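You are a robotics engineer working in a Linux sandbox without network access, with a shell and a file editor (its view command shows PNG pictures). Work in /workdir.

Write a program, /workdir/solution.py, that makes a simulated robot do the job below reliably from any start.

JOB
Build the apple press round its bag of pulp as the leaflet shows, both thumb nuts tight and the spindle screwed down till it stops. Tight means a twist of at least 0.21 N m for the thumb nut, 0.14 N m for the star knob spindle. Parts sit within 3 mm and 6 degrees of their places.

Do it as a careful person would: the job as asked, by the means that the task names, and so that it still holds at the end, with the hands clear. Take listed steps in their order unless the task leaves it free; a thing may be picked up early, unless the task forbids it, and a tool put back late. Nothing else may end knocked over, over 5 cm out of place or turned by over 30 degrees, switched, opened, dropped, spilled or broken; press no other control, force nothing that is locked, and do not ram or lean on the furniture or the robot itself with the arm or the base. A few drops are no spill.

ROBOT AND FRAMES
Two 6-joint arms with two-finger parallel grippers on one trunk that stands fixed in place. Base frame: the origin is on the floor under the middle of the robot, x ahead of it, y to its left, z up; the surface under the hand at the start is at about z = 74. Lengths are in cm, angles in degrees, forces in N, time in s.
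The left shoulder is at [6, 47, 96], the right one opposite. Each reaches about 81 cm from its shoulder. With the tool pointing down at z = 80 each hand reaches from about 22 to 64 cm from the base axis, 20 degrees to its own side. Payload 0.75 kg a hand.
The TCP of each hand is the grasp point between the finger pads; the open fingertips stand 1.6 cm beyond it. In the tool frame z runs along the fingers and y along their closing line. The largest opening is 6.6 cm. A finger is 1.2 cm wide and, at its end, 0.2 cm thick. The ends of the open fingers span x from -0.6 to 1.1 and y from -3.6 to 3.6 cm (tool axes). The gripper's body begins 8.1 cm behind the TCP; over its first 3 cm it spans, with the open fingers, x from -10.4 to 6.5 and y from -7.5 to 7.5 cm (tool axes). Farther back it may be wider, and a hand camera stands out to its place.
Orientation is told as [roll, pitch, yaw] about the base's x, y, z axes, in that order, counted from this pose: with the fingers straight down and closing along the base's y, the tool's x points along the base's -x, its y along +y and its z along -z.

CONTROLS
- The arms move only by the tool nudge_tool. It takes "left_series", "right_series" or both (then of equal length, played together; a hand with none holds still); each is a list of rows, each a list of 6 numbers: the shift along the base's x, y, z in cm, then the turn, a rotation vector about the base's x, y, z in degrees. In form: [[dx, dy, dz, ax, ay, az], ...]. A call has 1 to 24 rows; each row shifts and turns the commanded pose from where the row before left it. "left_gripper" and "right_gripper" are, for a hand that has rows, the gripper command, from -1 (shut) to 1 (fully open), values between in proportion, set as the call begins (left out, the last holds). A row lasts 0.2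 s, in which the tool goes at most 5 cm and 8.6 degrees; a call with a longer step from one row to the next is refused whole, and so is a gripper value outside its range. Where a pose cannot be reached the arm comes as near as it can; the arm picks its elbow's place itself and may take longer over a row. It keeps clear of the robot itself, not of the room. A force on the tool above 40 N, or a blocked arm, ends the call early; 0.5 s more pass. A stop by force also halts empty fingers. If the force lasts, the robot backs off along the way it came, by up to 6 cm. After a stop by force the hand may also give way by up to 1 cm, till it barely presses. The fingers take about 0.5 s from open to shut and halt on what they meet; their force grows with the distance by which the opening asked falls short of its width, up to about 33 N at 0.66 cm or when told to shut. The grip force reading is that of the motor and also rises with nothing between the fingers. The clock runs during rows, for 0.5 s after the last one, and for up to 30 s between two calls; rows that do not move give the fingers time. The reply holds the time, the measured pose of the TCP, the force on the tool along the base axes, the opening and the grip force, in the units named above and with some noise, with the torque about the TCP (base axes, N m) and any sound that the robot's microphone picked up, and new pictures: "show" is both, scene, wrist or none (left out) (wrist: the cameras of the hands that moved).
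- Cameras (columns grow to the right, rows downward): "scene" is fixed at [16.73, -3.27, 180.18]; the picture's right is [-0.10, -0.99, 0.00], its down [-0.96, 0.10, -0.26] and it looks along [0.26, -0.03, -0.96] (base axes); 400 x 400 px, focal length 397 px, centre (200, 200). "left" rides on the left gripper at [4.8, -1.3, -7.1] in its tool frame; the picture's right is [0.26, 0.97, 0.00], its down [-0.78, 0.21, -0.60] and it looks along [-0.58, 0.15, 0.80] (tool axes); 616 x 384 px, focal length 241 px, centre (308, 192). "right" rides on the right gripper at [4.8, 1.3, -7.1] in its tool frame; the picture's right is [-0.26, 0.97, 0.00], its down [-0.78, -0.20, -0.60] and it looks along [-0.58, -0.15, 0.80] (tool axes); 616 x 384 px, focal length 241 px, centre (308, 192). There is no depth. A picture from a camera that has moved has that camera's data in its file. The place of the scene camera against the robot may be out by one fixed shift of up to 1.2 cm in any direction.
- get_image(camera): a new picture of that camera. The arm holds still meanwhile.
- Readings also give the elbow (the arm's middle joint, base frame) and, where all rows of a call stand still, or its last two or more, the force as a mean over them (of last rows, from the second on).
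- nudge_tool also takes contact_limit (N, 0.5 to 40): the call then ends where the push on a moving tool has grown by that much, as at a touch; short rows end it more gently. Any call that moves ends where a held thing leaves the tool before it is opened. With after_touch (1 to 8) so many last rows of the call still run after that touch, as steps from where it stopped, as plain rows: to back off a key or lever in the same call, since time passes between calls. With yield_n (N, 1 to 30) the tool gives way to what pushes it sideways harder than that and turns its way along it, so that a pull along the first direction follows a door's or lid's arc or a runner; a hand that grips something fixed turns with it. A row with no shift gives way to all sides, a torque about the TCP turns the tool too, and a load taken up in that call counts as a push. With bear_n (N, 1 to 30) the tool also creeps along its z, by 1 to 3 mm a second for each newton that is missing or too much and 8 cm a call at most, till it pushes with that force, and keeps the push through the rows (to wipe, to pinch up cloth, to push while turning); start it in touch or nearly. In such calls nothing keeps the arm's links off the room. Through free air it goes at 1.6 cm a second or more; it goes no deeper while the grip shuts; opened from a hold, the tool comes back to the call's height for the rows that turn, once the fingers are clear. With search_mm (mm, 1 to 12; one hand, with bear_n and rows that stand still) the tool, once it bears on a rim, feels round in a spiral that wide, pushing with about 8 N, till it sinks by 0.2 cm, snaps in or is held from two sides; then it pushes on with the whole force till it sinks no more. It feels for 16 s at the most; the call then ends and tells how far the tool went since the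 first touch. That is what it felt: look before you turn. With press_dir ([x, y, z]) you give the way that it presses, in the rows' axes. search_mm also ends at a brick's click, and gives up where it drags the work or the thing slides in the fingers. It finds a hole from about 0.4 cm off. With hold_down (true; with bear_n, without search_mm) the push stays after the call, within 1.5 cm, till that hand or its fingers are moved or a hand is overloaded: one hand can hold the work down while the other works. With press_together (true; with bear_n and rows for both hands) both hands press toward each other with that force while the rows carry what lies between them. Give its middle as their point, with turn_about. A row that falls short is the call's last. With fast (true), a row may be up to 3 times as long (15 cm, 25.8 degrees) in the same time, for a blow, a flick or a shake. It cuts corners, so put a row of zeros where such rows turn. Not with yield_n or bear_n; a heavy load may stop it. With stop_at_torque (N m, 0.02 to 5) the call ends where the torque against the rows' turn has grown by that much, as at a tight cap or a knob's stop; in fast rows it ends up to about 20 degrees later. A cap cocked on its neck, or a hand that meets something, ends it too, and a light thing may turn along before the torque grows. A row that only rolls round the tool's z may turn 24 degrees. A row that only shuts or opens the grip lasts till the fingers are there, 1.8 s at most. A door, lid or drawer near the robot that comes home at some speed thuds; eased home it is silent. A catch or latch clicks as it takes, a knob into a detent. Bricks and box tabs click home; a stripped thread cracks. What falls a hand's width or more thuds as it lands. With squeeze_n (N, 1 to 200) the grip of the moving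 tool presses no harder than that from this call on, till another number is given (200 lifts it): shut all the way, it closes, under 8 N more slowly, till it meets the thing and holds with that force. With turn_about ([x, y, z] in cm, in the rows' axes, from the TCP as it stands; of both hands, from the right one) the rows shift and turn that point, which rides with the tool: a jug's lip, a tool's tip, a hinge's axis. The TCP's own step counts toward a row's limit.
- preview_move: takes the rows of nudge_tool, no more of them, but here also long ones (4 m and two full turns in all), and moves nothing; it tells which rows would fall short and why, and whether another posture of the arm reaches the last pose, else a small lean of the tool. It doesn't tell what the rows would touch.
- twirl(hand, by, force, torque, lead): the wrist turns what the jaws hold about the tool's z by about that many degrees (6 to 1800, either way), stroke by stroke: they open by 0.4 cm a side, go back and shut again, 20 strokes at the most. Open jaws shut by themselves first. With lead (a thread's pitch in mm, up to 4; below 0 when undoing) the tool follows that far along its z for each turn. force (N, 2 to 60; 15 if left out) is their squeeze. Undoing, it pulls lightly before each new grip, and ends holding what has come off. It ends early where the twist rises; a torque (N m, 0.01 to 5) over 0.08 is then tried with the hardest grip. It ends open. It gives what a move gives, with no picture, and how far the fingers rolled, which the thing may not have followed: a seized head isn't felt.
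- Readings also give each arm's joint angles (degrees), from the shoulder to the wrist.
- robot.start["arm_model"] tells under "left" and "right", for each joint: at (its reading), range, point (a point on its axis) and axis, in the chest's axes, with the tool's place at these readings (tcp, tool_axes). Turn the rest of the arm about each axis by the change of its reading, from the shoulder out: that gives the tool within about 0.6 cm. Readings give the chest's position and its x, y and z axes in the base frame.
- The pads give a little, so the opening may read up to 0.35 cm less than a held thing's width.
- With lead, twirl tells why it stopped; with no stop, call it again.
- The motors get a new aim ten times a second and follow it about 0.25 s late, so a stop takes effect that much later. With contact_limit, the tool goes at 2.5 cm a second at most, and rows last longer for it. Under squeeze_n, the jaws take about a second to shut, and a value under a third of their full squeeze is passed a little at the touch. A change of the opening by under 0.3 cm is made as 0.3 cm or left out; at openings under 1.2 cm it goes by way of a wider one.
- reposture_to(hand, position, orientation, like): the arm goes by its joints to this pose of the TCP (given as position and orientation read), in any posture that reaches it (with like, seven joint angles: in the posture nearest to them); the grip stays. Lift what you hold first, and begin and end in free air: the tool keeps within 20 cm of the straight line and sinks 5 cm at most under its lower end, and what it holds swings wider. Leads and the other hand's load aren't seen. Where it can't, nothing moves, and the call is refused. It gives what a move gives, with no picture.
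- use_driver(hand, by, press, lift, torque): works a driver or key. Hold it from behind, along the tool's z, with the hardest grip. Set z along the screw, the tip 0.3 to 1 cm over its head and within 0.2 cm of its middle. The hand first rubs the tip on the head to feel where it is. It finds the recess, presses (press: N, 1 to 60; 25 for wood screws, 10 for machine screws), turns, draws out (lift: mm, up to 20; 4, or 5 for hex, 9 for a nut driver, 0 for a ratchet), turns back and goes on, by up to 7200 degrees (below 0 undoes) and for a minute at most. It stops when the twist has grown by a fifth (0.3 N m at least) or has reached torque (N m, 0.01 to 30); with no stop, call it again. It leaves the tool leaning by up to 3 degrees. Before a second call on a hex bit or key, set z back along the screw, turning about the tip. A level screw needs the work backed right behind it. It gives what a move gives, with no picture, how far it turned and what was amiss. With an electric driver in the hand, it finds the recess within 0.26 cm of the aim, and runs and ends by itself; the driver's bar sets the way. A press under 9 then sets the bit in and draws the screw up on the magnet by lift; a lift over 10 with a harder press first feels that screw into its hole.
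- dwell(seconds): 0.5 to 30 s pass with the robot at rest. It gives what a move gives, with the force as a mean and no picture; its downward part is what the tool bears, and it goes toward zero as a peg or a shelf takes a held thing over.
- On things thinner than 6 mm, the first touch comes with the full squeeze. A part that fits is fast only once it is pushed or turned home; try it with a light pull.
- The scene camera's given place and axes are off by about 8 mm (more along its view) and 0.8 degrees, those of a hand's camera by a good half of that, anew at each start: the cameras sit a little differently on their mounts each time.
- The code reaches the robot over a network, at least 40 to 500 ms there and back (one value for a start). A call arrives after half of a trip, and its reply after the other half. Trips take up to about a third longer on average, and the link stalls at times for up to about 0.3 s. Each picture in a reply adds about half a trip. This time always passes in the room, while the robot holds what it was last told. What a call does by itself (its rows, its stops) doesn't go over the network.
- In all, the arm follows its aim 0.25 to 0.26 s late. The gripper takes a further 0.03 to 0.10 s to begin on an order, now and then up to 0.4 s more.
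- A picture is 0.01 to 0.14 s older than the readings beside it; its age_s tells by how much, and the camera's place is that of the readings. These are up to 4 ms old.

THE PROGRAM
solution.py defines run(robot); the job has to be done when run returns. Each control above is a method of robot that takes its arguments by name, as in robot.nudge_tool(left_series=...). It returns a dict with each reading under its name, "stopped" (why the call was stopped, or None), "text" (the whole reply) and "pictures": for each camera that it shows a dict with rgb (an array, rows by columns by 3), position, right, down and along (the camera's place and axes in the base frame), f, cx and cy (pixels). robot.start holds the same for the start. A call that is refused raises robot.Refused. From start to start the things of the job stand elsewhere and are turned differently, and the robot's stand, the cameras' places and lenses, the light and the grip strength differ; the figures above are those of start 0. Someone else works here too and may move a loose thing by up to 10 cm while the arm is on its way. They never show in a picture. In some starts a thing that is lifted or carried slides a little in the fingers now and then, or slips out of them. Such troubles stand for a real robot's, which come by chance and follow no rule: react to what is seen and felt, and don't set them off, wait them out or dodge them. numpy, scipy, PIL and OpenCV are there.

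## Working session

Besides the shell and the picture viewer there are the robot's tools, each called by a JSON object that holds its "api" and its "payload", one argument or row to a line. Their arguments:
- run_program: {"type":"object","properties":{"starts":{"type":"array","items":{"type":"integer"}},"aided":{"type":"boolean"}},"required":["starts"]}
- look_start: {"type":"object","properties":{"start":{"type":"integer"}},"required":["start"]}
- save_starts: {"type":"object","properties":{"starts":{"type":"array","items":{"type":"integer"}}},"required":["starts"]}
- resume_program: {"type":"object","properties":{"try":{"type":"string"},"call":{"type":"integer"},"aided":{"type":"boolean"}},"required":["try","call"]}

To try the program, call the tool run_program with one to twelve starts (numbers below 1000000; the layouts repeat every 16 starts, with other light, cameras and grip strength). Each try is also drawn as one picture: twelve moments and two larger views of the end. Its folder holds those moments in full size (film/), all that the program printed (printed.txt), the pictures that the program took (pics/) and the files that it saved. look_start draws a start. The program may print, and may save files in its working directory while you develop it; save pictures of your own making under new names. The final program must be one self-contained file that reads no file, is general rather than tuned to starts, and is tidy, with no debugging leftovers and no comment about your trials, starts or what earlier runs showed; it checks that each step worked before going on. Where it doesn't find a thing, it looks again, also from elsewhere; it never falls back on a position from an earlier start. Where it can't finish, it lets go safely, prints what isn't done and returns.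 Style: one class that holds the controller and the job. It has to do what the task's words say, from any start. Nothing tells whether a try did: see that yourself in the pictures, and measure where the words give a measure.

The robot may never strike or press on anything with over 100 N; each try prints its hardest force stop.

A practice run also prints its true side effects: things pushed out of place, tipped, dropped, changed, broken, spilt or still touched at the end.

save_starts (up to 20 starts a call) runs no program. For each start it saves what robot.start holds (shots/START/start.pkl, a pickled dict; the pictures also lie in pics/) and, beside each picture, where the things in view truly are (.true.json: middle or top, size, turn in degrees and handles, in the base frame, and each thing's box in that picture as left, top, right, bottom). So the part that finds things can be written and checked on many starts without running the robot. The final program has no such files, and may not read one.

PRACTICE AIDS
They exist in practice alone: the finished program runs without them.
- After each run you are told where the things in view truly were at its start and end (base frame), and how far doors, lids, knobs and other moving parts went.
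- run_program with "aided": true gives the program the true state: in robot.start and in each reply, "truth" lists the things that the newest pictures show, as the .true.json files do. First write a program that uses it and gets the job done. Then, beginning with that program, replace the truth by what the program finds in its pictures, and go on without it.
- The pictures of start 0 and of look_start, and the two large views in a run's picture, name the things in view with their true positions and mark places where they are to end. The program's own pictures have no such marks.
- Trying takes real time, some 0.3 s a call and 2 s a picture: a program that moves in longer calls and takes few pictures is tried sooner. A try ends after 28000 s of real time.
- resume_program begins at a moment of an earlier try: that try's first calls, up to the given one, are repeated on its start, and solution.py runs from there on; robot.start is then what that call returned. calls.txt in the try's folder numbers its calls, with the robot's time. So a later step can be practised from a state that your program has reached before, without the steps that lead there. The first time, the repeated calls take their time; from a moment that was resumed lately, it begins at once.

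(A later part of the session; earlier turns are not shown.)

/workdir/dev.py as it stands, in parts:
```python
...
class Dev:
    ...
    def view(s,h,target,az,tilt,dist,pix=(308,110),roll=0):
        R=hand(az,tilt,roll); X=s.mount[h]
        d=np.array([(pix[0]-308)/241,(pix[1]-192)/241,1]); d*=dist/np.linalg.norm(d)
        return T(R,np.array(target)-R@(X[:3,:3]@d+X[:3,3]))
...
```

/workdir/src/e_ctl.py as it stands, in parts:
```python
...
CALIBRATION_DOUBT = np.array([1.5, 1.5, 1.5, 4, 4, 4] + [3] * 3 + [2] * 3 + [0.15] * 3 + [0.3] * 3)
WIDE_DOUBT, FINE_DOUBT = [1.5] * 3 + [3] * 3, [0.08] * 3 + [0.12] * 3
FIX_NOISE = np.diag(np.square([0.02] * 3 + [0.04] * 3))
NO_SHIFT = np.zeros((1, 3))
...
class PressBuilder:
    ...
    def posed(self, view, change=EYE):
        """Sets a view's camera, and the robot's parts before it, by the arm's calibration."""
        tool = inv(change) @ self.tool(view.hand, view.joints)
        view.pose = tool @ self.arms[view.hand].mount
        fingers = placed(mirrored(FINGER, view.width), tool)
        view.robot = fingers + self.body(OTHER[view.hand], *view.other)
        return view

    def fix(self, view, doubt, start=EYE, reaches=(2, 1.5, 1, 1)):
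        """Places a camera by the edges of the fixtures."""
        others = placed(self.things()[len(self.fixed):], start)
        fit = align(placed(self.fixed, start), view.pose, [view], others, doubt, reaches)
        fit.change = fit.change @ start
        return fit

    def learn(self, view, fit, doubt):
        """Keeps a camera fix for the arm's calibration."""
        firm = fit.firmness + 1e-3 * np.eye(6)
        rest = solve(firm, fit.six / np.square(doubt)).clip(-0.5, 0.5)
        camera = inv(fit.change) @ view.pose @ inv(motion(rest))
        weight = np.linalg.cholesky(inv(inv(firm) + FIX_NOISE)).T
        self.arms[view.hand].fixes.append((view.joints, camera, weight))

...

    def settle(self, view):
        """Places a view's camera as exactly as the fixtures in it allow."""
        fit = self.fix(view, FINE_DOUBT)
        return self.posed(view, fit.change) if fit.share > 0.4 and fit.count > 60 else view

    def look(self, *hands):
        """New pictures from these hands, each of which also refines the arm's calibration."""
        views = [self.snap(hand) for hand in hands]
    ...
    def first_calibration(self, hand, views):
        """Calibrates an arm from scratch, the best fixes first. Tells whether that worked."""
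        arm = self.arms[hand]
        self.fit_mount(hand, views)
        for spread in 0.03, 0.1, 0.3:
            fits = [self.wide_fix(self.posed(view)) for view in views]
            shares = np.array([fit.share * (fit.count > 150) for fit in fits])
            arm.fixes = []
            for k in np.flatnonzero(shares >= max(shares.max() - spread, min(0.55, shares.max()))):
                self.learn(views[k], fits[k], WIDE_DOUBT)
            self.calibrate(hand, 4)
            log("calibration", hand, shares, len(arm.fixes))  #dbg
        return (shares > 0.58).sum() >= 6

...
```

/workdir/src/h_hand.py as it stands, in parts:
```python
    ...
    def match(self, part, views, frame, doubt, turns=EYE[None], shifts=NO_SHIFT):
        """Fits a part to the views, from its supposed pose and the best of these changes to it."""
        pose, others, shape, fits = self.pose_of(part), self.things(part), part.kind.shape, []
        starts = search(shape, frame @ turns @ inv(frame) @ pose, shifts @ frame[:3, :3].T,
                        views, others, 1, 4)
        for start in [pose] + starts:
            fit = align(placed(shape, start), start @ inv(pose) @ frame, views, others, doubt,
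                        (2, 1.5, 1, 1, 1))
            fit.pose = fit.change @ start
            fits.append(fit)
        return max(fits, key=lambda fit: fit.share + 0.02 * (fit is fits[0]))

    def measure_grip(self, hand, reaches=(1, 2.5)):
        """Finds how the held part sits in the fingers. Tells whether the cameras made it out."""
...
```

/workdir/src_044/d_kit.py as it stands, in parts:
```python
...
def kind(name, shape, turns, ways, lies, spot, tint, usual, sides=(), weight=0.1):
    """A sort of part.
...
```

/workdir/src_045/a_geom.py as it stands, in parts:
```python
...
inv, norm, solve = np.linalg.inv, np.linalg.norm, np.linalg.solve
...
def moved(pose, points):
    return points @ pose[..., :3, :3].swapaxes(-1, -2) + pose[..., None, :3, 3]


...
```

```bash
cd /workdir; cat src/b_vision.py; cat build.sh; cat dev_solution.py; cat devrun.py; cat t36.py t39.py
```

```text
# ---------------------------------------------------------------- pictures

def view_of(picture):
    """A picture with its camera's pose (as read, in the base frame)."""
    pose = shift(*picture["position"])
    u, _, v = np.linalg.svd(np.c_[picture["right"], picture["down"], picture["along"]])
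    pose[:3, :3] = u @ v
    rgb = np.array(picture["rgb"], np.uint8)
    tone = 16 * np.sqrt(cv2.GaussianBlur(rgb.astype(np.float32), (0, 0), 0.6) + 4)
    return Rec(rgb=rgb, tone=tone, pose=pose, f=picture["f"], robot=[], maps={},
               centre=np.array([picture["cx"], picture["cy"]]) - 0.5)


def project(view, points):
    local = (points - view.pose[:3, 3]) @ view.pose[:3, :3]
    return local[..., :2] / local[..., 2:].clip(1e-3, None) * view.f + view.centre


def in_frame(view, pixels, margin=3):
    size = np.array(view.rgb.shape[1::-1])
    return ((pixels > margin) & (pixels < size - 1 - margin)).all(-1)


def sample(image, pixels):
    """The image's values at a 2-D array of pixel places."""
    return cv2.remap(image, pixels.astype(np.float32), None, cv2.INTER_LINEAR,
                     borderMode=cv2.BORDER_REPLICATE)


def tint_at(view, points):
    """Brightness, red over green and green over blue, as logarithms, at a 2-D array of points."""
    logs = np.log(sample(view.rgb, project(view, points)) + 8.0)
    return logs @ [[1 / 3, 1, 0], [1 / 3, -1, 1], [1 / 3, 0, -1]]


def likeness(kind, tints, ground):
    """How likely these tints show this sort of part and not the ground, in light or in shade."""
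    own = np.exp(-0.5 * (((tints - kind.tint[0]) / kind.tint[1]) ** 2).sum(-1))
    bare = np.exp(-0.5 * (((tints - ground + (0.1, 0, 0)) / (0.22, 0.05, 0.06)) ** 2).sum(-1))
    return own / (own + 3 * bare + 0.1)


def in_sight(view, points, others):
    """Which points the view shows, clear of the other things and of the robot."""
    eye = view.pose[:3, 3]
    seen = in_frame(view, project(view, points))
    seen[seen] = ~hidden(view.robot, eye, points[seen], -0.06)
    seen[seen] = ~hidden(others, eye, points[seen])
    return seen


def seen_edges(view, shape, others):
    """The edges of a shape that the view shows, but for those seen end on."""
    edges = outline(shape, view.pose[:3, 3])
    edges = edges[in_sight(view, edges[:, :3], shape + others)]
    return edges[angle_between(edges[:, 3:], edges[:, :3] - view.pose[:3, 3]) % 172 > 8]


def edge_normals(view, edges):
    """The pixels of these edge points, and the normals of the edges there."""
    pixels = project(view, edges[:, :3])
    tangent = unit(project(view, edges[:, :3] + 0.01 * edges[:, 3:]) - pixels)
    return pixels, tangent[:, ::-1] * (-1, 1)


def nearest_edge(view, pixels, normals, reach):
    """Offset (px) along each normal to the likeliest edge in the picture, and its contrast."""
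    offsets = span(2.5 * reach + 1.5, 0.5)
    line = pixels[:, None] + offsets[:, None] * normals[:, None]
    aside = 1.2 * normals[:, None, ::-1] * (1, -1)
    colour = sum(sample(view.tone, line + k * aside) for k in (-1, 0, 1)) / 3
    slope = norm(colour[:, 2:] - colour[:, :-2], axis=2)
    before, here, after = slope[:, :-2], slope[:, 1:-1], slope[:, 2:]
    offsets = offsets[2:-2] + 0.25 * (before - after) / np.minimum(before - 2 * here + after, -1e-6)
    contrast = np.where((here > before) & (here >= after) & (here > 3), here, 0)
    offsets = np.where(contrast > 0, offsets, 0)
    best = (np.sqrt(contrast) * np.exp(-0.35 * (offsets / reach) ** 2)).argmax(1)
    return offsets[np.arange(len(best)), best], contrast[np.arange(len(best)), best]


def align(shape, frame, views, others, doubt, reaches=(3, 2, 1.5, 1, 1)):
    """The small motion that lays the shape's edges on those in the views.

    `doubt` is how far the shape may be off, along and about the axes of `frame`. The result
    also tells the share of edges that were met and how firmly the pictures fix the motion.
    """
    prior = np.diag(1.0 / np.square(doubt))
    six, start, sets = np.zeros(6), EYE, []
    for k, reach in enumerate([*reaches, reaches[-1]]):
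        now = frame @ motion(six)
        if k in (0, len(reaches) - 2):
            start = now
            sets = [seen_edges(v, placed(shape, now @ inv(frame)), others) for v in views]
        carry = now @ inv(start)
        firmness, pull, met = np.zeros((6, 6)), np.zeros(6), [np.zeros(0)]
        for view, edges in zip(views, sets):
            if not len(edges):
                continue
            edges = moved_edges(carry, edges)
            pixels, normals = edge_normals(view, edges)
            offset, contrast = nearest_edge(view, pixels, normals, reach)
            depth = (edges[:, :3] - view.pose[:3, 3]) @ view.pose[:3, 2]
            inward = -(normals * (pixels - view.centre)).sum(1)
            rate = np.c_[view.f * normals, inward] / depth[:, None] @ view.pose[:3, :3].T
            lever = np.cross(edges[:, :3] - now[:3, 3], rate) * np.pi / 180
            rows = np.hstack([rate @ now[:3, :3], lever @ now[:3, :3]])
            weight = np.clip(contrast / 15, 0, 1) / (1 + (offset / (0.6 * reach)) ** 2) / reach
            firmness += rows.T @ (rows * weight[:, None])
            pull += rows.T @ (weight * offset)
            met.append(np.clip(contrast / 8, 0, 1) * np.exp(-0.5 * (offset / 0.8) ** 2))
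        if k < len(reaches):
            six = six_of(motion(six) @ motion(solve(firmness + prior, pull - prior @ six)))
    met = np.concatenate(met)
    return Rec(change=now @ inv(frame), six=six, firmness=firmness, count=len(met),
               share=met.sum() / (len(met) + 5))


def edge_maps(view, blur):
    """How strong an edge runs near each pixel, for eight directions of its normal."""
    if blur not in view.maps:
        smooth = cv2.GaussianBlur(view.tone, (0, 0), 0.7)
        dx, dy = [cv2.Sobel(smooth, -1, *order, scale=1 / 8) for order in ((1, 0), (0, 1))]
        xx, xy, yy = (dx * dx).sum(2), (dx * dy).sum(2), (dy * dy).sum(2)
        lead, strength = np.arctan2(2 * xy, xx - yy), np.sqrt(xx + yy)
        strength = np.clip((strength - 2) / 8, 0, 1)
        maps = []
        for k in range(8):
            one = strength * np.clip(np.cos(lead - k * np.pi / 4), 0, 1) ** 4
            one = cv2.GaussianBlur(one.astype(np.float32), (0, 0), blur)
            maps.append(np.pad(one - cv2.blur(one, (12 * blur + 1,) * 2), 1))
        view.maps = {blur: np.round(127 * np.array(maps)).astype(np.int8)}
    return view.maps[blur]


def search(shape, poses, shifts, views, others, blur=1, keep=3, most=150):
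    """The best few of these poses, each tried with all these shifts, by the edges in the views."""
    found = []
    for pose in poses:
        score, count = np.zeros(len(shifts)), 20
        for view in views:
            edges = seen_edges(view, placed(shape, pose), others)
            edges = edges[::len(edges) // most + 1]
            normals = edge_normals(view, edges)[1]
            way = np.round(np.arctan2(normals[:, 1], normals[:, 0]) * 8 / np.pi).astype(int) % 8
            maps = edge_maps(view, blur)
            pixels = project(view, edges[:, :3] + shifts[:, None]) + 1.5
            column = pixels[..., 0].clip(0, maps.shape[2] - 1).astype(int)
            row = pixels[..., 1].clip(0, maps.shape[1] - 1).astype(int)
            score += maps[way, row, column].sum(1, dtype=float)
            count += len(edges)
        for _ in range(2):
            best = score.argmax()
            found.append((score[best] / count, shift(*shifts[best]) @ pose))
            score[norm(shifts - shifts[best], axis=1) < 0.6] = -np.inf
    return [pose for _, pose in sorted(found, key=lambda pair: -pair[0])[:keep]]

#!/bin/bash
cd /workdir && cat src/[a-z]_*.py > press.py && grep -v "#dbg$" press.py > final.py && python - <<'E'
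import ast,builtins,re
s=open('/workdir/final.py').read(); t=ast.parse(s)
for i,l in enumerate(s.split('\n')):
    if len(l)>100: print('long',i+1,len(l),l.strip()[:60])
words=re.findall(r'[A-Za-z_]\w*',s)
from collections import Counter; c=Counter(words)
for n in ast.walk(t):
    if isinstance(n,ast.FunctionDef):
        if c[n.name]<2 and n.name not in('__init__','run'): print('unused def',n.name)
        st={x.id for x in ast.walk(n) if isinstance(x,ast.Name) and isinstance(x.ctx,ast.Store)}|{a.arg for a in n.args.args}
        ld={x.id for x in ast.walk(n) if isinstance(x,ast.Name) and isinstance(x.ctx,ast.Load)}
        if st-ld-{'_','self'}: print('unused var',n.name,st-ld-{'_','self'})
stored={x.id for x in ast.walk(t) if isinstance(x,ast.Name) and isinstance(x.ctx,ast.Store)}|{x.name for x in ast.walk(t) if isinstance(x,(ast.FunctionDef,ast.ClassDef,ast.ExceptHandler))}|{x.arg for x in ast.walk(t) if isinstance(x,ast.arg)}|{(x.asname or x.name) for x in ast.walk(t) if isinstance(x,ast.alias)}
loaded={x.id for x in ast.walk(t) if isinstance(x,ast.Name) and isinstance(x.ctx,ast.Load)}
print('undefined',loaded-stored-set(dir(builtins)),'unused',{x for x in stored-loaded if x and x.isupper()})
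meths={x.name for x in ast.walk(t) if isinstance(x,ast.FunctionDef)}|{'robot','chance','troubles','base','fixed','parts','arms'}
print('unknown attrs',set(re.findall(r'self\.(\w+)',s))-meths, len(s.split('\n')),'lines')
E
import sys; sys.path.insert(0,'/workdir')
from devrun import *
@guard
def run(robot):
    PressBuilder(Proxy(robot)).build()
"""Development harness: logging, picture store, checkpoints."""
import pickle, time, sys, os, traceback
from viz import *
import press
def log(*a):
    with open('log.txt','a') as f: print(*a,file=f)
def slim(v): return Rec(**{**vars(v),'rgb':v.rgb.astype(np.uint8),'tone':None,'maps':{}})
def fat(v):
    w=view_of(dict(rgb=v.rgb,position=[0,0,0],right=[1,0,0],down=[0,1,0],along=[0,0,1],f=v.f,cx=0,cy=0)); v.rgb=w.rgb; v.tone=w.tone; return v
COUNT=[0,0]
def show(b,views,part,pose=None):
    pose=b.pose_of(part) if pose is None else pose; COUNT[1]+=1
    os.makedirs('s',exist_ok=True)
    pickle.dump(dict(views=[slim(v) for v in views],kind=part.kind.name,pose=pose,others=b.things(part)[len(b.fixed):],tools={h:b.tool(h) for h in b.arms}),open('s/%03d.pkl'%COUNT[1],'wb'))
    log('  [s%d call %d]'%(COUNT[1],COUNT[0]))
    if TRUE and CENTRE:
        est=(pose@part.kind.middle)[:3,3]; c=[(np.array(t['centre'])-CENTRE[0],t) for T in TRUE[-len(views):] for t in T if part.kind.name in t['name']]
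        if c:
            p,t=min(c,key=lambda c:norm(c[0]-est)); log('   TRUE',part.kind.name,'held' if b.hand_with(part) else 'free',len(views),p.round(2),'minus est',(p-est).round(2),t.get('tilt'))
TRUE=[]; CENTRE=[]; LAST={}
def things_in(r):
    T=r.get('truth',[]); return T['things'] if isinstance(T,dict) else T
press.log=log; press.show=show
class Proxy:
    def __init__(s,robot,base=0): s.r=robot; s.start=robot.start; s.Refused=robot.Refused; COUNT[0]=base; s.last=None; CENTRE.extend([np.array([*t['centre'][:2],74])-(2.5,-19,0) for t in things_in(robot.start) if 'plate' in t['name']][:1])
    def __getattr__(s,name):
        f=getattr(s.r,name)
        def g(**k):
            COUNT[0]+=1; r=f(**k); s.last=r if 'clock' in r else s.last
            if name=='get_image' and 'truth' in r: TRUE.append(things_in(r)); del TRUE[:-3]; CENTRE or CENTRE.extend([np.array([*t['centre'][:2],74])-(2.5,-19,0) for t in TRUE[-1] if 'plate' in t['name']][:1])
            if name=='get_image' and 'truth' in r and CENTRE:
                for t in TRUE[-1]:
                    p=(np.array(t['centre'])-CENTRE[0]).round(1)
                    if t['name'].split()[-1] in('hoop','bag','plate') and norm(p[:2])<1 and not np.array_equal(LAST.get(t['name']),p): LAST[t['name']]=p; log('   NOW',t['name'].split()[-1],p,t.get('tilt'),t.get('yaw'),'call',COUNT[0])
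            odd={k2:v for k2,v in r.items() if k2 not in KNOWN and not k2.startswith(('stopped in','left_','right_','left joints allow','right joints allow'))}
            if r.get('stopped') or odd: log('  !',COUNT[0],name,str(r.get('stopped'))[:75],odd)
            return r
        return g
KNOWN={'stopped','text','clock','chest position','chest axes','pictures','arm_model','truth','taken'}
def checkpoint(b,name):
    st={k:v for k,v in vars(b).items() if k not in('robot','troubles')}
    st['parts']=[Rec(**{**vars(p),'kind':p.kind.name}) for p in b.parts]
    st['arms']={h:Rec(**{**vars(a),'held':None if a.held is None else [p is a.held for p in b.parts].index(True)}) for h,a in b.arms.items()}
    if 'views' in st: st['views']=[slim(v) for v in st['views']]
    pickle.dump((COUNT[0],st),open(name+'.ck','wb')); log('CHECKPOINT',name,COUNT[0],'cpu',round(time.process_time()),'clock',b.robot.last['clock'])
def restore(robot,path,cls=None):
    n,st=pickle.load(open(path,'rb')); b=(cls or PressBuilder).__new__(cls or PressBuilder); vars(b).update(st); b.fixed=fixtures()+placed(TRUNK,b.base)+(b.fixed[-1:] if len(b.parts)>15 else [])
    for p in b.parts: p.kind=getattr(press,p.kind.upper())
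    for a in b.arms.values(): a.held=None if a.held is None else b.parts[a.held]
    if 'views' in st: b.views=[fat(v) for v in b.views]
    if 'chance' not in st: b.chance=np.random.default_rng(0)
    b.troubles=(RuntimeError,robot.Refused) if robot else (RuntimeError,)
    if robot: b.robot=Proxy(robot,n); b.note_reply(robot.start)
    return b
def guard(f):
    def run(robot):
        t=time.time()
        try: f(robot)
        except Exception: log(traceback.format_exc()[-1500:])
        log('END calls',COUNT[0],'wall',round(time.time()-t),'cpu',round(time.process_time()))
    return run
def ps(p):
    if p is None: return 'none'
    z=p.hold.pose[:3,2]
    return '%s w%.2f h%.2f t%d cost %.1f drop %.2f %s->%s'%(p.hand,p.hold.width,p.hold.pose[2,3],angle_between(z,np.array([0,0,-1.])),p.cost,p.drop,p.start[:3,3].round(1),p.goal[:3,3].round(1))
press.ps=ps
def rec(*a):
    with open('rec.pkl','ab') as f: pickle.dump(a,f)
def recs(d):
    out=[]
    with open(d+'/rec.pkl','rb') as f:
        while True:
            try: out.append(pickle.load(f))
            except EOFError: return out
press.rec=rec

press.checkpoint=checkpoint
def twist(b,hand,part):
    arm=b.arms[hand]; return (arm.torque+np.cross((b.tool(hand)-part.pose)[:3,3],arm.force)/100)[2]
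def truth(b,hand,part):
    if 'truth' not in b.robot.start: return
    if part.kind.name=='nut' and part.pose[2,3]>17.05: return
    r=b.robot.get_image(camera=hand); T=r.get('truth',[]); T=T['things'] if isinstance(T,dict) else T
    for t in T:
        if part.kind.name in t['name'] and abs((b.base@np.append(t['centre'],1))[1]-part.pose[1,3])<3: log('   TRUE',t['centre'],t.get('yaw'),t.get('tilt'),{k:v for k,v in t.items() if k not in ('name','centre','size','yaw','tilt','box','foot_top_z')})
press.twist=twist; press.truth=truth
"""kinematic dry run comparing planners"""
from devrun import *
import press_old
press.log=lambda *a: None
ST=[]
class Sim(PressBuilder):
    def run_through(s,hand,stops):
        for st in stops: s.arms[hand].joints=np.array(st)
    def sync(s,hand): pass
    def set_opening(s,hand,w,**k): s.arms[hand].width=w
    def route(s,hand,goal,margin=1.2):
        t=time.time(); r=PressBuilder.route(s,hand,goal,margin); t1=time.time()
        if COMPARE and (r is None or len(r)>1):
            s.sweep=lambda *a: sweep(*a[1:]); o=press_old.PressBuilder.route(s,hand,goal,margin); del s.sweep; t2=time.time()
            def m(r):
                if r is None: return (np.nan,)*3
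                J=np.array([s.arms[hand].joints]+list(r)); return norm(np.diff(J,axis=0)*LEVERS,axis=1).sum(),len(r),s.tool(hand,J)[:,2,3].max()
            ST.append((s.arms[hand].held is not None,margin,t1-t,t2-t1,*m(r),*m(o)))
        return r
def dry(b,verbose=False):
    for i,(part,target) in enumerate(b.steps()):
        if part.pose is None: part.pose=target.pose; continue
        for _ in range(4):
            plan=b.first_leg(part,target); hand=plan.hand; arm=b.arms[hand]
            if verbose: print(i,part.kind.name,ps(plan))
            part.pose,rise=plan.start,b.source_of(part).rise; tool=part.pose@plan.hold.pose
            try:
                b.set_opening(hand,min(plan.hold.width+plan.spare,OPEN)); b.travel(hand,b.joints_for(hand,tool@shift(z=-BACK_OFF)))
                arm.held,arm.grip,arm.width=part,inv(plan.hold.pose),plan.hold.width; arm.joints=b.joints_for(hand,shift(z=rise)@tool)
                b.travel(hand,b.joints_for(hand,b.carrying(plan,plan.target.rise))); b.watch(hand,part)
                arm.joints=b.joints_for(hand,b.carrying(plan,plan.drop)@shift(z=-BACK_OFF)); arm.width+=LET_GO
            except RuntimeError as e: print('  FAIL',i,part.kind.name,e); arm.joints=REST.copy()
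            arm.held=None; part.pose=plan.goal
            if sits(part,target): break
if __name__=='__main__':
    COMPARE=True
    for k in sys.argv[1:]:
        b=restore(None,'runs/040_start%s/stock.ck'%k,Sim); dry(b)
    S=np.array(ST); np.set_printoptions(precision=2,suppress=True,linewidth=200)
    for held in 0,1:
        T=S[S[:,0]==held]; ok=~np.isnan(T).any(1)
        print('held',held,len(T),'fail new',np.isnan(T[:,4]).sum(),'old',np.isnan(T[:,7]).sum(),'only new fails',(np.isnan(T[:,4])&~np.isnan(T[:,7])).sum(),'time',T[:,2:4].mean(0),T[:,2:4].max(0),'new',T[ok,4:7].mean(0),T[ok,4:7].max(0),'old',T[ok,7:].mean(0),T[ok,7:].max(0))
    for m in 1.8,1.2,.6,.25: print(m,[( (S[:,1]==m)&(S[:,0]==h)).sum() for h in (0,1)],[np.isnan(S[(S[:,1]==m)&(S[:,0]==h),4]).sum() for h in (0,1)])
import sys
if sys.argv[1]=='old':
    import importlib.util; sp=importlib.util.spec_from_file_location('press','/tmp/oldp/press.py'); m=importlib.util.module_from_spec(sp); sys.modules['press']=m; sp.loader.exec_module(m)
import t36
from t36 import *
t36.COMPARE=False
for k in sys.argv[2:]:
    b=restore(None,'runs/040_start%s/stock.ck'%k,Sim); dry(b,True)
    for part,target in list(b.steps())[-3:]:
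        a=b.arc(part,target); print(a.hand,a.length,a.door,a.first[:3,2])
    print([a.joints for a in b.arms.values()])
```

```bash
cd /workdir; cp -r src src_047; python - <<'E'
import re
def sub(path, old, new, n=1):
    s=open(path).read(); assert s.count(old)==n, (path, old, s.count(old)); open(path,'w').write(s.replace(old,new))
sub('src/b_vision.py', """    return Rec(change=now @ inv(frame), six=six, firmness=firmness, count=len(met),
               share=met.sum() / (len(met) + 5))""", """    return Rec(change=now @ inv(frame), six=six, doubt=doubt, firmness=firmness, count=len(met),
               share=met.sum() / (len(met) + 5))""")
sub('src/e_ctl.py', """WIDE_DOUBT, FINE_DOUBT = [1.5] * 3 + [3] * 3, [0.08] * 3 + [0.12] * 3
""", """FINE_DOUBT, BOLD_DOUBT, WIDE_DOUBT = np.repeat([(0.08, 0.12), (0.3, 0.6), (1.5, 3)], 3, axis=1)
""")
sub('src/e_ctl.py', "def learn(self, view, fit, doubt):", "def learn(self, view, fit):")
sub('src/e_ctl.py', "fit.six / np.square(doubt)", "fit.six / np.square(fit.doubt)")
sub('src/e_ctl.py', "self.learn(views[k], fits[k], WIDE_DOUBT)", "self.learn(views[k], fits[k])")
sub('src/e_ctl.py', '''    def settle(self, view):
        """Places a view's camera as exactly as the fixtures in it allow."""
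        fit = self.fix(view, FINE_DOUBT)
        return self.posed(view, fit.change) if fit.share > 0.4 and fit.count > 60 else view
''', '''    def close_fix(self, view):
        """Places a camera whose pose is nearly known. None if too few fixtures are made out."""
        fine = self.fix(view, FINE_DOUBT)
        bold = self.fix(view, BOLD_DOUBT, reaches=(5, 4, 3, 2, 1.5, 1, 1))
        fit = bold if bold.share > fine.share + 0.07 and bold.count > 100 else fine
        log("  fix", view.hand, round(fit.share, 2), fit.count, fit.six, "BOLD %.2f" % fine.share if fit is bold else "")  #dbg
        return fit if fit.share > 0.4 and fit.count > 60 else None

    def settle(self, view):
        """Places a view's camera as exactly as the fixtures in it allow."""
        fit = self.close_fix(view)
        return self.posed(view, fit.change) if fit else view
''')
sub('src/e_ctl.py', '''            fit = self.fix(view, FINE_DOUBT)
            log("  fix", view.hand, round(fit.share, 2), fit.count, fit.six)  #dbg
            if fit.share > 0.4 and fit.count > 60:
                self.learn(view, fit, FINE_DOUBT)
''', '''            fit = self.close_fix(view)
            if fit:
                self.learn(view, fit)
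''')
sub('src/h_hand.py', '''            fit.pose = fit.change @ start
            fits.append(fit)
        return max(fits, key=lambda fit: fit.share + 0.02 * (fit is fits[0]))
''', '''            fit.pose = fit.change @ start
            fit.away = norm(moved(fit.pose - pose, part.kind.skin), axis=1).max()
            fits.append(fit)
        return max(fits, key=lambda fit: fit.share - 0.2 * min(fit.away, 0.5))
''')
E
grep -n "def moved" -A8 src/a_geom.py; grep -n "class Rec\|Rec =" -A3 src/a_geom.py; cat src/c_arm.py | head -110; ./lf 047 64 "MOVE|TROUBLE|shut|lift|grip|identify|seat|enter" | tail -60
```

```text
68:def moved(pose, points):
69-    return points @ pose[..., :3, :3].swapaxes(-1, -2) + pose[..., None, :3, 3]
70-
71-
72-def grid(*axes):
73-    """All combinations of these values, one in each row."""
74-    return np.stack(np.meshgrid(*axes, indexing="ij"), -1).reshape(-1, len(axes)).astype(float)
75-
76-
--
116:def moved_edges(pose, edges):
117-    return np.hstack([moved(pose, edges[:, :3]), edges[:, 3:] @ pose[:3, :3].T])
118-
119-
120-def wires(lines, step=0.5):
121-    """Edges without a body."""
122-    edges = np.vstack([along(a, b, step) for a, b in lines])
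123-    return Rec(kind="wires", pose=EYE, edges=edges)
124-

# ---------------------------------------------------------------- the arms

SIDE = {"left": -1, "right": 1}
OTHER = {"left": "right", "right": "left"}
OPEN = 6.6
TIP = np.array([0.25, 0.0, 1.55])  # between the fingertips, in the tool frame
NAIL = np.array([0.72, 0.0, 1.6])  # their corner on the camera's side
JOINT_LOW = np.array([-40, -70, 24, -160, 12, -166])
JOINT_HIGH = np.array([110, 66, 160, 160, 120, 166])
REST = np.array([12.0, -25, 112, 0, 80, 0])
FRICTION = np.array([0.23, 0.72, 0.45, 0.15, 0.12, 0.3])  # how far each joint trails its command
GIVE = np.array([0, 0.57, 0.45, 1.9, 1.7, 0])  # how soft each joint is under a load
LEVERS = np.array([1.2, 1.2, 0.8, 0.4, 0.45, 0.2])  # the most that a degree moves the hand
FINGER_CORNERS = np.array([
    [-0.239, -0.018, 1.509], [0.743, 0.0, 1.552], [0.089, 0.193, -0.249], [1.741, 0.618, -3.797],
    [0.942, 0.579, -4.281], [-2.4, 0.588, -4.574], [1.659, 2.112, -2.962], [0.677, 0.196, 1.649],
    [-1.19, 0.534, -3.901]])
FINGER = [slab(-4.2, (-2.3, 1.85, 0.58, 2.6), 1.6, (-0.23, 0.75, 0.0, 0.2), step=0),
          slab(-8.0, (-2.5, 3.3, 0.5, 2.6), -5.0, step=0),
          slab(-5.0, (-2.55, 3.0, 0.6, 2.6), -3.9, (-2.2, 1.8, 0.6, 2.5), step=0)]
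PALM = [slab(-11.0, (-3.7, 3.3, -7.5, 7.5), -7.6, step=0),
        slab(-14.3, (-11.2, -3.7, -2.2, 2.2), -9.3, step=0),
        slab(-15.0, (-3.7, 2.5, -2.4, 2.4), -11.0, step=0)]
TRUNK = [slab(60, (-30, 18.8, -62, 62), 84.5, step=0)] + [
    box(13, 13, 84, 101, 6, 47 * side, step=0) for side in (-1, 1)]
LINK_RADIUS = 4.2


def shoulder(hand):
    return shift(6, -47 * SIDE[hand], 96)


def chain(hand, joints):
    """Poses of the elbow and the tool, from the shoulder, at these six joint readings."""
    q, side = np.moveaxis(np.asarray(joints, float), -1, 0), SIDE[hand]
    elbow = spin(Z, side * q[0]) @ spin(Y, q[1]) @ shift(6, 0, 30) @ spin(Y, q[2] - 90)
    wrist = elbow @ shift(30) @ spin(X, side * q[3]) @ spin(Y, q[4]) @ spin(X, side * q[5])
    return elbow, wrist @ shift(20) @ spin(Y, 90)


def unchain(hand, tool):
    """The joint readings for tool poses given from the shoulder; NaN where out of reach."""
    wrist = tool[..., :3, 3] - 20 * tool[..., :3, 2]
    upper, bend = np.hypot(30, 6), np.arctan2(6, 30)
    with np.errstate(invalid="ignore"):
        knee = np.arccos(((wrist ** 2).sum(-1) - upper ** 2 - 900) / (60 * upper))
    rise = np.arctan2(np.hypot(wrist[..., 0], wrist[..., 1]), wrist[..., 2])
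    q0, q1, q2 = np.degrees([np.arctan2(wrist[..., 1], wrist[..., 0]), rise - bend - np.arctan2(
        30 * np.sin(knee), upper + 30 * np.cos(knee)), knee + bend])
    w = spin(Y, 90 - q1 - q2) @ spin(Z, -q0) @ tool @ spin(Y, -90)
    q3, q4, q5 = np.degrees([np.arctan2(w[..., 1, 0], -w[..., 2, 0]),
                             np.arccos(w[..., 0, 0].clip(-1, 1)),
                             np.arctan2(w[..., 0, 1], w[..., 0, 2])])
    side = SIDE[hand]
    return np.stack([side * q0, q1, q2, side * q3, q4, side * q5], -1)


def slack(joints):
    """How many degrees the joints stay inside their working range (-99: out of reach)."""
    room = np.minimum(joints - JOINT_LOW, JOINT_HIGH - joints).min(-1)
    return np.nan_to_num(room, nan=-99.0)


def sag(joints):
    """Command minus reading, in the middle of each joint's friction band."""
    lean = np.radians(np.asarray(joints)[..., 1:2] + 10)
    return (-0.75 - 1.05 * np.sin(lean)) * np.eye(6)[1] + (0, 0, -0.35, 0, 0, 0)


def sweep(start, end, step):
    """Joint readings from start to end, so that no point of the hand moves more than `step`."""
    count = int(norm((end - start) * LEVERS) / step) + 1
    return start + (end - start) * np.arange(1, count + 1)[:, None] / count


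def camera_mount(hand):
    """The nominal pose of a hand's camera in the tool frame."""
    side = SIDE[hand]
    return shift(4.8, 1.265 * side, -7.08) @ spin(Z, 14.8 * side) @ spin(Y, -36.64) @ spin(Z, 90)


def mirrored(shape, width):
    """Both fingers at this opening, from the shape of one."""
    one = placed(shape, shift(y=width / 2))
    return one + placed(one, np.diag([1.0, -1, 1, 1]))


def finger_edges(width):
    """The edges of the fingers that the hand's own camera sees."""
    pairs = (0, 1), (0, 5), (7, 6), (1, 3), (2, 4), (2, 8)
    return mirrored([wires([FINGER_CORNERS[list(pair)] for pair in pairs], 0.25)], width)


def camera_body(hand):
    return [box(2.3, 2.2, -9.6, -7.0, 5.45, 1.3 * SIDE[hand], step=0)]


def link(start, end):
    """A stretch of the arm between two points."""
    pose, way = shift(*start), unit(end - start)
    across = unit(np.cross(way, (0.3, 0.5, 0.8)))
    pose[:3, :3] = np.c_[across, np.cross(way, across), way]
    return placed([drum(LINK_RADIUS, -1.5, norm(end - start) + 1.5, step=0)], pose)

identify beam True True w 1.00 s 0.81 c 0.74 882 5 [ 10.67 -25.95   2.9 ] [0. 0. 1.]
   TRUE beam free 2 [ 10.5 -26.    2.9] minus est [-0.17 -0.05  0.  ] 0
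identify plate True True w 1.00 s 0.74 c 0.65 618 5 [  2.58 -18.99   2.79] [-0.01 -0.    1.  ]
   TRUE plate free 2 [  2.5 -19.    2.8] minus est [-0.08 -0.01  0.01] 0
identify bag True True w 1.02 s 0.65 c 0.83 458 5 [ -6.85 -36.16   5.  ] [-0.    0.01  1.  ]
   TRUE bag free 2 [ -7.  -36.1   4.9] minus est [-0.15  0.06 -0.1 ] 0
identify hoop True True w 0.97 s 0.74 c 0.45 750 5 [-15.51 -21.86   1.74] [ 0.01 -0.    1.  ]
   TRUE hoop free 2 [-15.5 -21.8   1.8] minus est [0.01 0.06 0.06] 0
identify spindle True True w 0.92 s 0.59 c 0.55 482 5 [  1.59 -38.19   2.96] [-1.    0.04  0.01]
identify sleeve True True w 0.98 s 0.78 c 0.67 328 5 [-20.37   5.74   0.81] [-1.    0.03  0.02]
   TRUE sleeve free 2 [-20.3   5.7   0.8] minus est [ 0.07 -0.04 -0.01] 90
identify sleeve True True w 1.01 s 0.84 c 0.60 331 5 [-16.54  20.4    2.67] [0. 0. 1.]
   TRUE sleeve free 2 [-16.5  20.4   2.7] minus est [0.04 0.   0.03] 0
identify nut True True w 1.05 s 0.81 c 0.74 257 5 [12.17 31.51  1.71] [-0. -0.  1.]
identify nut True True w 0.99 s 0.81 c 0.53 288 4 [-15.69  43.3    0.74] [-0.   -0.04  1.  ]
CHECKPOINT stock 87 cpu 36 clock 148.5
STEP 0 stave
MOVE stave left w2.37 h8.42 t36 cost 6.8 drop 0.00 [ 8.5 34.   0.8]->[-5.   1.6  3.5]
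part [ 0.05  0.01  0.03 -0.2   0.58  0.43] 0.81 92
   TRUE stave free 1 [ 8.5 34.   5.1] minus est [-0.09 -0.02 -0.03] 0
shut 2.28 2.37 [ 0.02  0.02 -0.04]
lift [0.02 0.08 0.05] 2.28 [-0.6  0.2 -4. ]
watch 3.188216889104861 478 [-13.58  20.52 -17.16] 0.053969289198469626
grip [ 0.05 -0.01 -0.14 -1.73 -1.57 -1.81] 0.8 199
   TRUE stave held 2 [-5.1  1.7 10.3] minus est [-0.   -0.03  0.07] 1
enter [0. 0. 0.] [0. 0. 0.] [-0.07 -0.01 -0.23] [ 0.8 -1.2  3.2]
grip [-0.01  0.01 -0.   -0.04  0.21 -0.15] 0.82 154
   TRUE stave held 2 [-5.   1.6  7.9] minus est [ 0.05 -0.01  0.07] 0
seat [-0.02 -0.03  0.08] (0, 0, 0) [ 0.6 -1.9  3.3]
part [-0.04 -0.04 -0.04 -0.16 -0.04 -0.43] 0.86 180
   TRUE stave free 2 [-5.   1.6  7.7] minus est [ 0.09 -0.01 -0.01] 0
MOVE stave right w2.37 h8.47 t24 cost 2.0 drop 0.00 [-5.1  1.6  3.5]->[ 5.  -1.6  3.5]
part [-0.    0.04  0.02  0.23  0.03 -1.08] 0.85 93
   TRUE stave free 1 [-5.   1.6  7.7] minus est [ 0.09 -0.03 -0.03] 0
shut 2.28 2.37 [-0.05  0.03  0.06]
lift [0.09 0.01 0.13] 2.28 [-0.5 -0.7 -3.1]
watch 4.562678738436158 401 [20.8  -2.24 -1.79] 0.5826337094720019
grip [-0.03  0.02  0.02 -0.7   0.07 -2.27] 0.79 183
   TRUE stave held 2 [ 5.  -1.7  9.9] minus est [-0.09 -0.01  0.01] 0
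enter [0. 0. 0.] [0. 0. 0.] [-0.05 -0.15 -0.61] [1.1 1.6 6.9]
  push [-0.2  -0.08 -0.55] [-5.9 -5.   8.4]
enter [-0.12 -0.05  0.  ] [0. 0. 0.] [-0.07  0.09 -0.2 ] [-1.9 -3.6  1.9]
grip [ 0.01 -0.01  0.01 -0.47  0.48 -1.08] 0.81 140
   TRUE stave held 2 [ 5.  -1.7  7.9] minus est [-0.12  0.    0.07] 1
seat [ 0.06 -0.06  0.08] (0, 0, 0) [-3.8 -5.8  1.3]
part [ 0.08 -0.05 -0.07 -0.08 -0.37  1.07] 0.84 172
   TRUE stave free 2 [ 5.  -1.7  7.7] minus est [-0.09 -0.02  0.02] 0
CHECKPOINT step0 163 cpu 44 clock 277.8
STEP 1 stave
MOVE stave left w2.37 h8.42 t36 cost 8.9 drop 0.00 [ 8.5 28.2  0.8]->[-5.   1.6  3.5]
part [ 0.02 -0.02  0.03 -0.07  0.63  0.85] 0.85 92
   TRUE stave free 1 [ 8.5 28.2  5.1] minus est [-0.06  0.02 -0.03] 0
shut 2.28 2.37 [ 0.   -0.1   0.02]
lift [0.07 0.02 0.12] 2.28 [ 0.1 -0.4 -3.7]
watch 3.2607024378234164 478 [-13.59  20.51 -17.16] 0.053406490002701756
grip [ 0.04 -0.07 -0.1  -0.38 -1.54  0.53] 0.74 189
   TRUE stave held 2 [-5.1  1.6 10.2] minus est [0.04 0.01 0.03] 1
enter [0. 0. 0.] [0. 0. 0.] [-0.06 -0.02 -0.14] [ 1.8 -0.6  1.9]
grip [-0.01 -0.01  0.05  0.61  0.22  1.3 ] 0.8 154
   TRUE stave held 2 [-5.   1.7  7.8] minus est [0.01 0.04 0.12] 1
```

```bash
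cd /workdir; cat src/a_geom.py; cat lf; cat st.py
```

```text
"""Builds the apple press round its bag of pulp.

The hand cameras first calibrate both arms on the press and its parts board, then find the parts by
their colours and edges. Each part is fetched, measured in the fingers, seated under the eye of the
other hand and checked where it rests. The nuts and the spindle are turned till the twist is there.

Lengths are in cm and angles in degrees. Poses are 4 x 4 matrices in the press frame: its origin
is on the table top under the middle of the press, z is up and the spout points along -x.
A step that goes wrong raises RuntimeError and is tried anew; LookupError ends the job.
"""
from itertools import islice, product
from types import SimpleNamespace as Rec

import cv2
import numpy as np
from scipy.spatial.distance import cdist
from scipy.spatial.transform import Rotation

X, Y, Z = 0, 1, 2
EYE = np.eye(4)
inv, norm, solve = np.linalg.inv, np.linalg.norm, np.linalg.solve


# ---------------------------------------------------------------- rigid motions

def spin(axis, degrees):
    """The turn about an axis. Like most helpers here, it also takes whole arrays."""
    angle, i, j = np.radians(degrees), (axis + 1) % 3, (axis + 2) % 3
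    pose = np.zeros(np.shape(angle) + (4, 4)) + EYE
    pose[..., i, i] = pose[..., j, j] = np.cos(angle)
    pose[..., j, i], pose[..., i, j] = np.sin(angle), -np.sin(angle)
    return pose


def shift(x=0.0, y=0.0, z=0.0):
    pose = np.zeros(np.broadcast(x, y, z).shape + (4, 4)) + EYE
    pose[..., 0, 3], pose[..., 1, 3], pose[..., 2, 3] = x, y, z
    return pose


def motion(six):
    """The pose with this shift and rotation vector."""
    six = np.array(six, float)
    pose = shift(six[..., 0], six[..., 1], six[..., 2])
    pose[..., :3, :3] = Rotation.from_rotvec(six[..., 3:], degrees=True).as_matrix()
    return pose


def six_of(pose):
    """The shift and the rotation vector of a pose."""
    turn = Rotation.from_matrix(pose[..., :3, :3]).as_rotvec(degrees=True)
    return np.concatenate([pose[..., :3, 3], turn], -1)


def step_between(start, end):
    """Shift and rotation vector from one pose to another, along the outer axes."""
    turn = six_of(end @ inv(start))[..., 3:]
    return np.concatenate([end[..., :3, 3] - start[..., :3, 3], turn], -1)


def stepped(pose, six):
    """The pose shifted, and turned about its own origin, along the outer axes."""
    out = motion(six) @ pose
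    out[..., :3, 3] = pose[..., :3, 3] + np.asarray(six)[..., :3]
    return out


def moved(pose, points):
    return points @ pose[..., :3, :3].swapaxes(-1, -2) + pose[..., None, :3, 3]


def grid(*axes):
    """All combinations of these values, one in each row."""
    return np.stack(np.meshgrid(*axes, indexing="ij"), -1).reshape(-1, len(axes)).astype(float)


def span(half, step):
    """Evenly spaced values from -half to half, zero among them."""
    count = int(round(half / step))
    return np.arange(-count, count + 1) * step


def unit(vectors):
    return vectors / (norm(vectors, axis=-1, keepdims=True) + 1e-12)


def angle_between(a, b):
    return np.degrees(np.arccos(np.clip((unit(a) * unit(b)).sum(-1), -1, 1)))


def pointing(heading, tilt):
    """Tool orientation: the fingers lean from straight down toward `heading`, camera below."""
    return spin(Z, heading) @ spin(Y, 180.0 - np.asarray(tilt))


# ---------------------------------------------------------------- solids
# A shape is a list of solids. The same solids give the edges that the cameras look for, hide
# what lies behind them and keep the arms clear.

def along(a, b, step):
    """Points on the line from a to b, and its direction at each."""
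    a, b = np.array(a, float), np.array(b, float)
    count = max(1, int(norm(b - a) / step))
    part = (np.arange(count)[:, None] + 0.5) / count
    return np.hstack([a + (b - a) * part, np.tile(unit(b - a), (count, 1))])


def ring(radius, z, step):
    """Points on a circle about z, and its direction at each."""
    count = max(10, int(2 * np.pi * radius / step))
    angle = 2 * np.pi * (np.arange(count) + 0.5) / count
    cos, sin = np.cos(angle), np.sin(angle)
    return np.c_[radius * cos, radius * sin, z + 0 * cos, -sin, cos, 0 * cos]


def moved_edges(pose, edges):
    return np.hstack([moved(pose, edges[:, :3]), edges[:, 3:] @ pose[:3, :3].T])


def wires(lines, step=0.5):
    """Edges without a body."""
    edges = np.vstack([along(a, b, step) for a, b in lines])
    return Rec(kind="wires", pose=EYE, edges=edges)


def rim(radius, z, y=0.0, step=0.4):
    """A round edge without a body."""
    return Rec(kind="wires", pose=shift(y=y), edges=ring(radius, z, step))


def slab(z0, low, z1, high=None, step=0.5):
    """A box or wedge with the sections (x0, x1, y0, y1) at z0 and z1. Step 0: no edges."""
    low = np.array(low, float)
    high = low if high is None else np.array(high, float)
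    corners = np.array([[s[i], s[j], z] for s, z in ((low, z0), (high, z1))
                        for i, j in ((0, 2), (1, 2), (1, 3), (0, 3))])
    planes = np.zeros((6, 4))
    for k, lean in enumerate((high - low) / (z1 - z0)):
        planes[k, [k // 2, 2, 3]] = np.array([1, -lean, lean * z0 - low[k]]) / np.hypot(1, lean)
    planes[4:, 2:] = [[1, -z0], [1, -z1]]
    planes[::2] *= -1
    pairs = [pair for k in range(4) for pair in
             ((k, (k + 1) % 4), (k + 4, (k + 1) % 4 + 4), (k, k + 4))] if step else []
    edges = [along(corners[a], corners[b], step) for a, b in pairs]
    middle = corners.mean(0)
    return Rec(kind="slab", pose=EYE, planes=planes, corners=corners, middle=middle, step=step,
               size=norm(corners - middle, axis=1).max(),
               edges=np.vstack(edges + [np.zeros((0, 6))]))


def box(dx, dy, z0, z1, x=0.0, y=0.0, step=0.5):
    return slab(z0, (x - dx / 2, x + dx / 2, y - dy / 2, y + dy / 2), z1, step=step)


def drum(radius, z0, z1, bore=0.0, top=None, ends=(0, 1), step=0.4):
    """A cylinder, tube or cone about z; `ends` tells which of its rims show as edges."""
    radii = (radius, radius if top is None else top)
    rims = [ring(r, (z0, z1)[end], step) for end in ends if step for r in (radii[end], bore) if r]
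    corners = grid(*[(-max(radii), max(radii))] * 2, (z0, z1))
    return Rec(kind="drum", pose=EYE, radii=radii, bore=bore, z0=z0, z1=z1, corners=corners,
               middle=corners.mean(0), size=np.hypot(max(radii), (z1 - z0) / 2), step=step,
               smooth=False, edges=np.vstack(rims + [np.zeros((0, 6))]))


def lathe(profile, step=0.5):
    """A smooth body of revolution from (radius, z) pairs; only its contour shows as an edge."""
    shape = [drum(r0, z0, z1, top=r1, ends=(0,), step=step)
             for (r0, z0), (r1, z1) in zip(profile, profile[1:])]
    for solid in shape:
        solid.smooth = True
    return shape


def placed(shape, pose):
    return [Rec(**{**vars(solid), "pose": pose @ solid.pose}) for solid in shape]


def skin(shape, step):
    """Points all over the surface of a shape."""
    def spread(length):
        return np.linspace(0, 1, int(np.ceil(length / step)) + 1)

    out = []
    for solid in shape:
        if solid.kind == "slab":
            c = solid.corners
            u, v, w = grid(*[spread(max(norm(c[k] - c[0]), norm(c[6] - c[m])))
                             for k, m in ((1, 7), (3, 5), (4, 2))]).T[..., None]
            outer = ((u % 1 == 0) | (v % 1 == 0) | (w % 1 == 0))[:, 0]
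            low, high = [a + (b - a) * u + (d - a) * v for a, b, _, d in (c[:4], c[4:])]
            out.append(moved(solid.pose, (low + (high - low) * w)[outer]))
        elif solid.kind == "drum":
            for part in spread(solid.z1 - solid.z0):
                outer = np.interp(part, (0, 1), solid.radii)
                inner = solid.bore if part % 1 == 0 else outer
                for radius in inner + (outer - inner) * spread(outer - inner):
                    points = ring(radius, solid.z0 + part * (solid.z1 - solid.z0), step)[:, :3]
                    out.append(moved(solid.pose, points))
    return np.vstack(out)


def distance(shape, points, cap):
    """How far each point is from the shape (negative inside), up to `cap`."""
    out = np.full(len(points), float(cap))
    low, high = points.min(0) - cap, points.max(0) + cap
    columns = points.T.copy()
    for solid in shape:
        if solid.kind == "wires":
            continue
        corners = moved(solid.pose, solid.corners)
        first, last = corners.min(0), corners.max(0)
        if (first > high).any() or (last < low).any():
            continue
        near = np.flatnonzero((columns[Z] < last[Z] + cap) & (abs(
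            columns[Y] - (first[Y] + last[Y]) / 2) < (last[Y] - first[Y]) / 2 + cap))
        near = near[(columns[X, near] > first[X] - cap) & (columns[X, near] < last[X] + cap)]
        if not len(near):
            continue
        local = (points[near] - solid.pose[:3, 3]) @ solid.pose[:3, :3]
        if solid.kind == "slab":
            over = solid.planes[:, :3] @ local.T + solid.planes[:, 3:]
            over = np.maximum(over[::2], over[1::2])
        else:
            radial, z = np.hypot(local[:, 0], local[:, 1]), local[:, 2]
            side = radial - np.interp(z, (solid.z0, solid.z1), solid.radii)
            side = np.maximum(side, solid.bore - radial) if solid.bore else side
            over = np.array([side, np.maximum(solid.z0 - z, z - solid.z1)])
        gap = norm(np.maximum(over, 0), axis=0) + np.minimum(over.max(0), 0)
        out[near] = np.minimum(out[near], gap)
    return out


def hidden(shape, eye, points, shrink=0.04):
    """Which points the shape hides from the eye."""
    out = np.zeros(len(points), bool)
    solids = [solid for solid in shape if solid.kind != "wires"]
    if not solids or not len(points):
        return out
    rays = points - eye
    middles = np.array([s.pose[:3, :3] @ s.middle + s.pose[:3, 3] for s in solids]) - eye
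    sizes = np.array([s.size for s in solids])[:, None]
    ahead = middles @ unit(rays).T
    close = ((middles ** 2).sum(1)[:, None] - ahead ** 2 < sizes ** 2) & (
        ahead - sizes < norm(rays, axis=1))
    for k in np.flatnonzero(close.any(1)):
        solid, which = solids[k], np.flatnonzero(close[k] & ~out)
        start = (eye - solid.pose[:3, 3]) @ solid.pose[:3, :3]
        out[which] = crosses(solid, start, rays[which] @ solid.pose[:3, :3], shrink)
    return out


def crosses(solid, start, rays, shrink):
    """Whether the stretches from `start` to `start + rays` pass through the solid."""
    with np.errstate(all="ignore"):
        if solid.kind == "slab":
            rate = solid.planes[:, :3] @ rays.T
            at = -(solid.planes[:, :3] @ start + solid.planes[:, 3] + shrink)[:, None] / rate
            enter, leave = np.where(rate < 0, at, 0).max(0), np.where(rate >= 0, at, 1).min(0)
            return enter < leave.clip(None, 1)

        def within(radius):
            a, b = (rays[:, :2] ** 2).sum(1), rays[:, :2] @ start[:2]
            root = np.sqrt(b * b - a * (start[:2] @ start[:2] - radius ** 2))
            return (-b - root) / a, (-b + root) / a

        caps = (np.array([[solid.z0 + shrink], [solid.z1 - shrink]]) - start[2]) / rays[:, 2]
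        enter, leave = within(min(solid.radii) - shrink)
        enter = np.maximum(enter, caps.min(0)).clip(0, None)
        leave = np.minimum(leave, caps.max(0)).clip(None, 1)
        if not solid.bore:
            return enter < leave
        first, last = within(solid.bore + shrink)
        return (enter < leave) & ~((first < enter) & (leave < last))


def outline(shape, eye):
    """Points and directions of all edges of a shape, with the flanks of round solids."""
    out, faced = [], None
    for solid in shape:
        edges = [solid.edges]
        if solid.kind == "drum" and solid.step:
            x, y, z = (eye - solid.pose[:3, 3]) @ solid.pose[:3, :3]
            (r0, r1), z0, z1 = solid.radii, solid.z0, solid.z1
            level = r0 + (r1 - r0) * (z - z0) / (z1 - z0)
            if solid.smooth:
                facing = solid.edges[:, :2] @ (x, y) / r0
                below = np.full(len(facing), z < z0) if faced is None else facing > faced
                edges, faced = [solid.edges[below != (facing > level)]], level
            cos = level / (np.hypot(x, y) + 1e-9)
            for side in (-1, 1) if abs(cos) < 1 else ():
                angle = np.arctan2(y, x) + side * np.arccos(cos)
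                u, v = np.cos(angle), np.sin(angle)
                edges.append(along((r0 * u, r0 * v, z0), (r1 * u, r1 * v, z1), solid.step))
        out.append(moved_edges(solid.pose, np.vstack(edges)))
    return np.vstack(out)

#!/bin/bash
# lf RUN START FROMPATTERN [lines] [width]
d=$(ls -d /workdir/runs/$1*_start$2); awk "/$3/{f=1} f" $d/log.txt | grep -v "^  fix\|^  \[s" | cut -c1-${5:-170} | head -n ${4:-60}
import sys,glob,re
for d in sorted(glob.glob('runs/%s_start*'%sys.argv[1]),key=lambda s:int(s.split('start')[1])):
    out=[]
    for l in open(d+'/log.txt'):
        w=l.split()
        if not w: continue
        if w[0]=='STEP': out.append(' %s:'%w[1])
        elif w[0]=='MOVE': out.append(w[2][0].upper()+w[5][1:])
        elif w[0]=='enter': out.append('.')
        elif w[0]=='seat': out.append('s')
        elif w[0]=='TROUBLE':
            if not out[-1].endswith('!!!'): out[-1]+='!'
        elif w[0]=='identify' and out: out.append('?')
        elif w[0]=='END': out.append(' END')
    print(d.split('start')[1],''.join(out))
```

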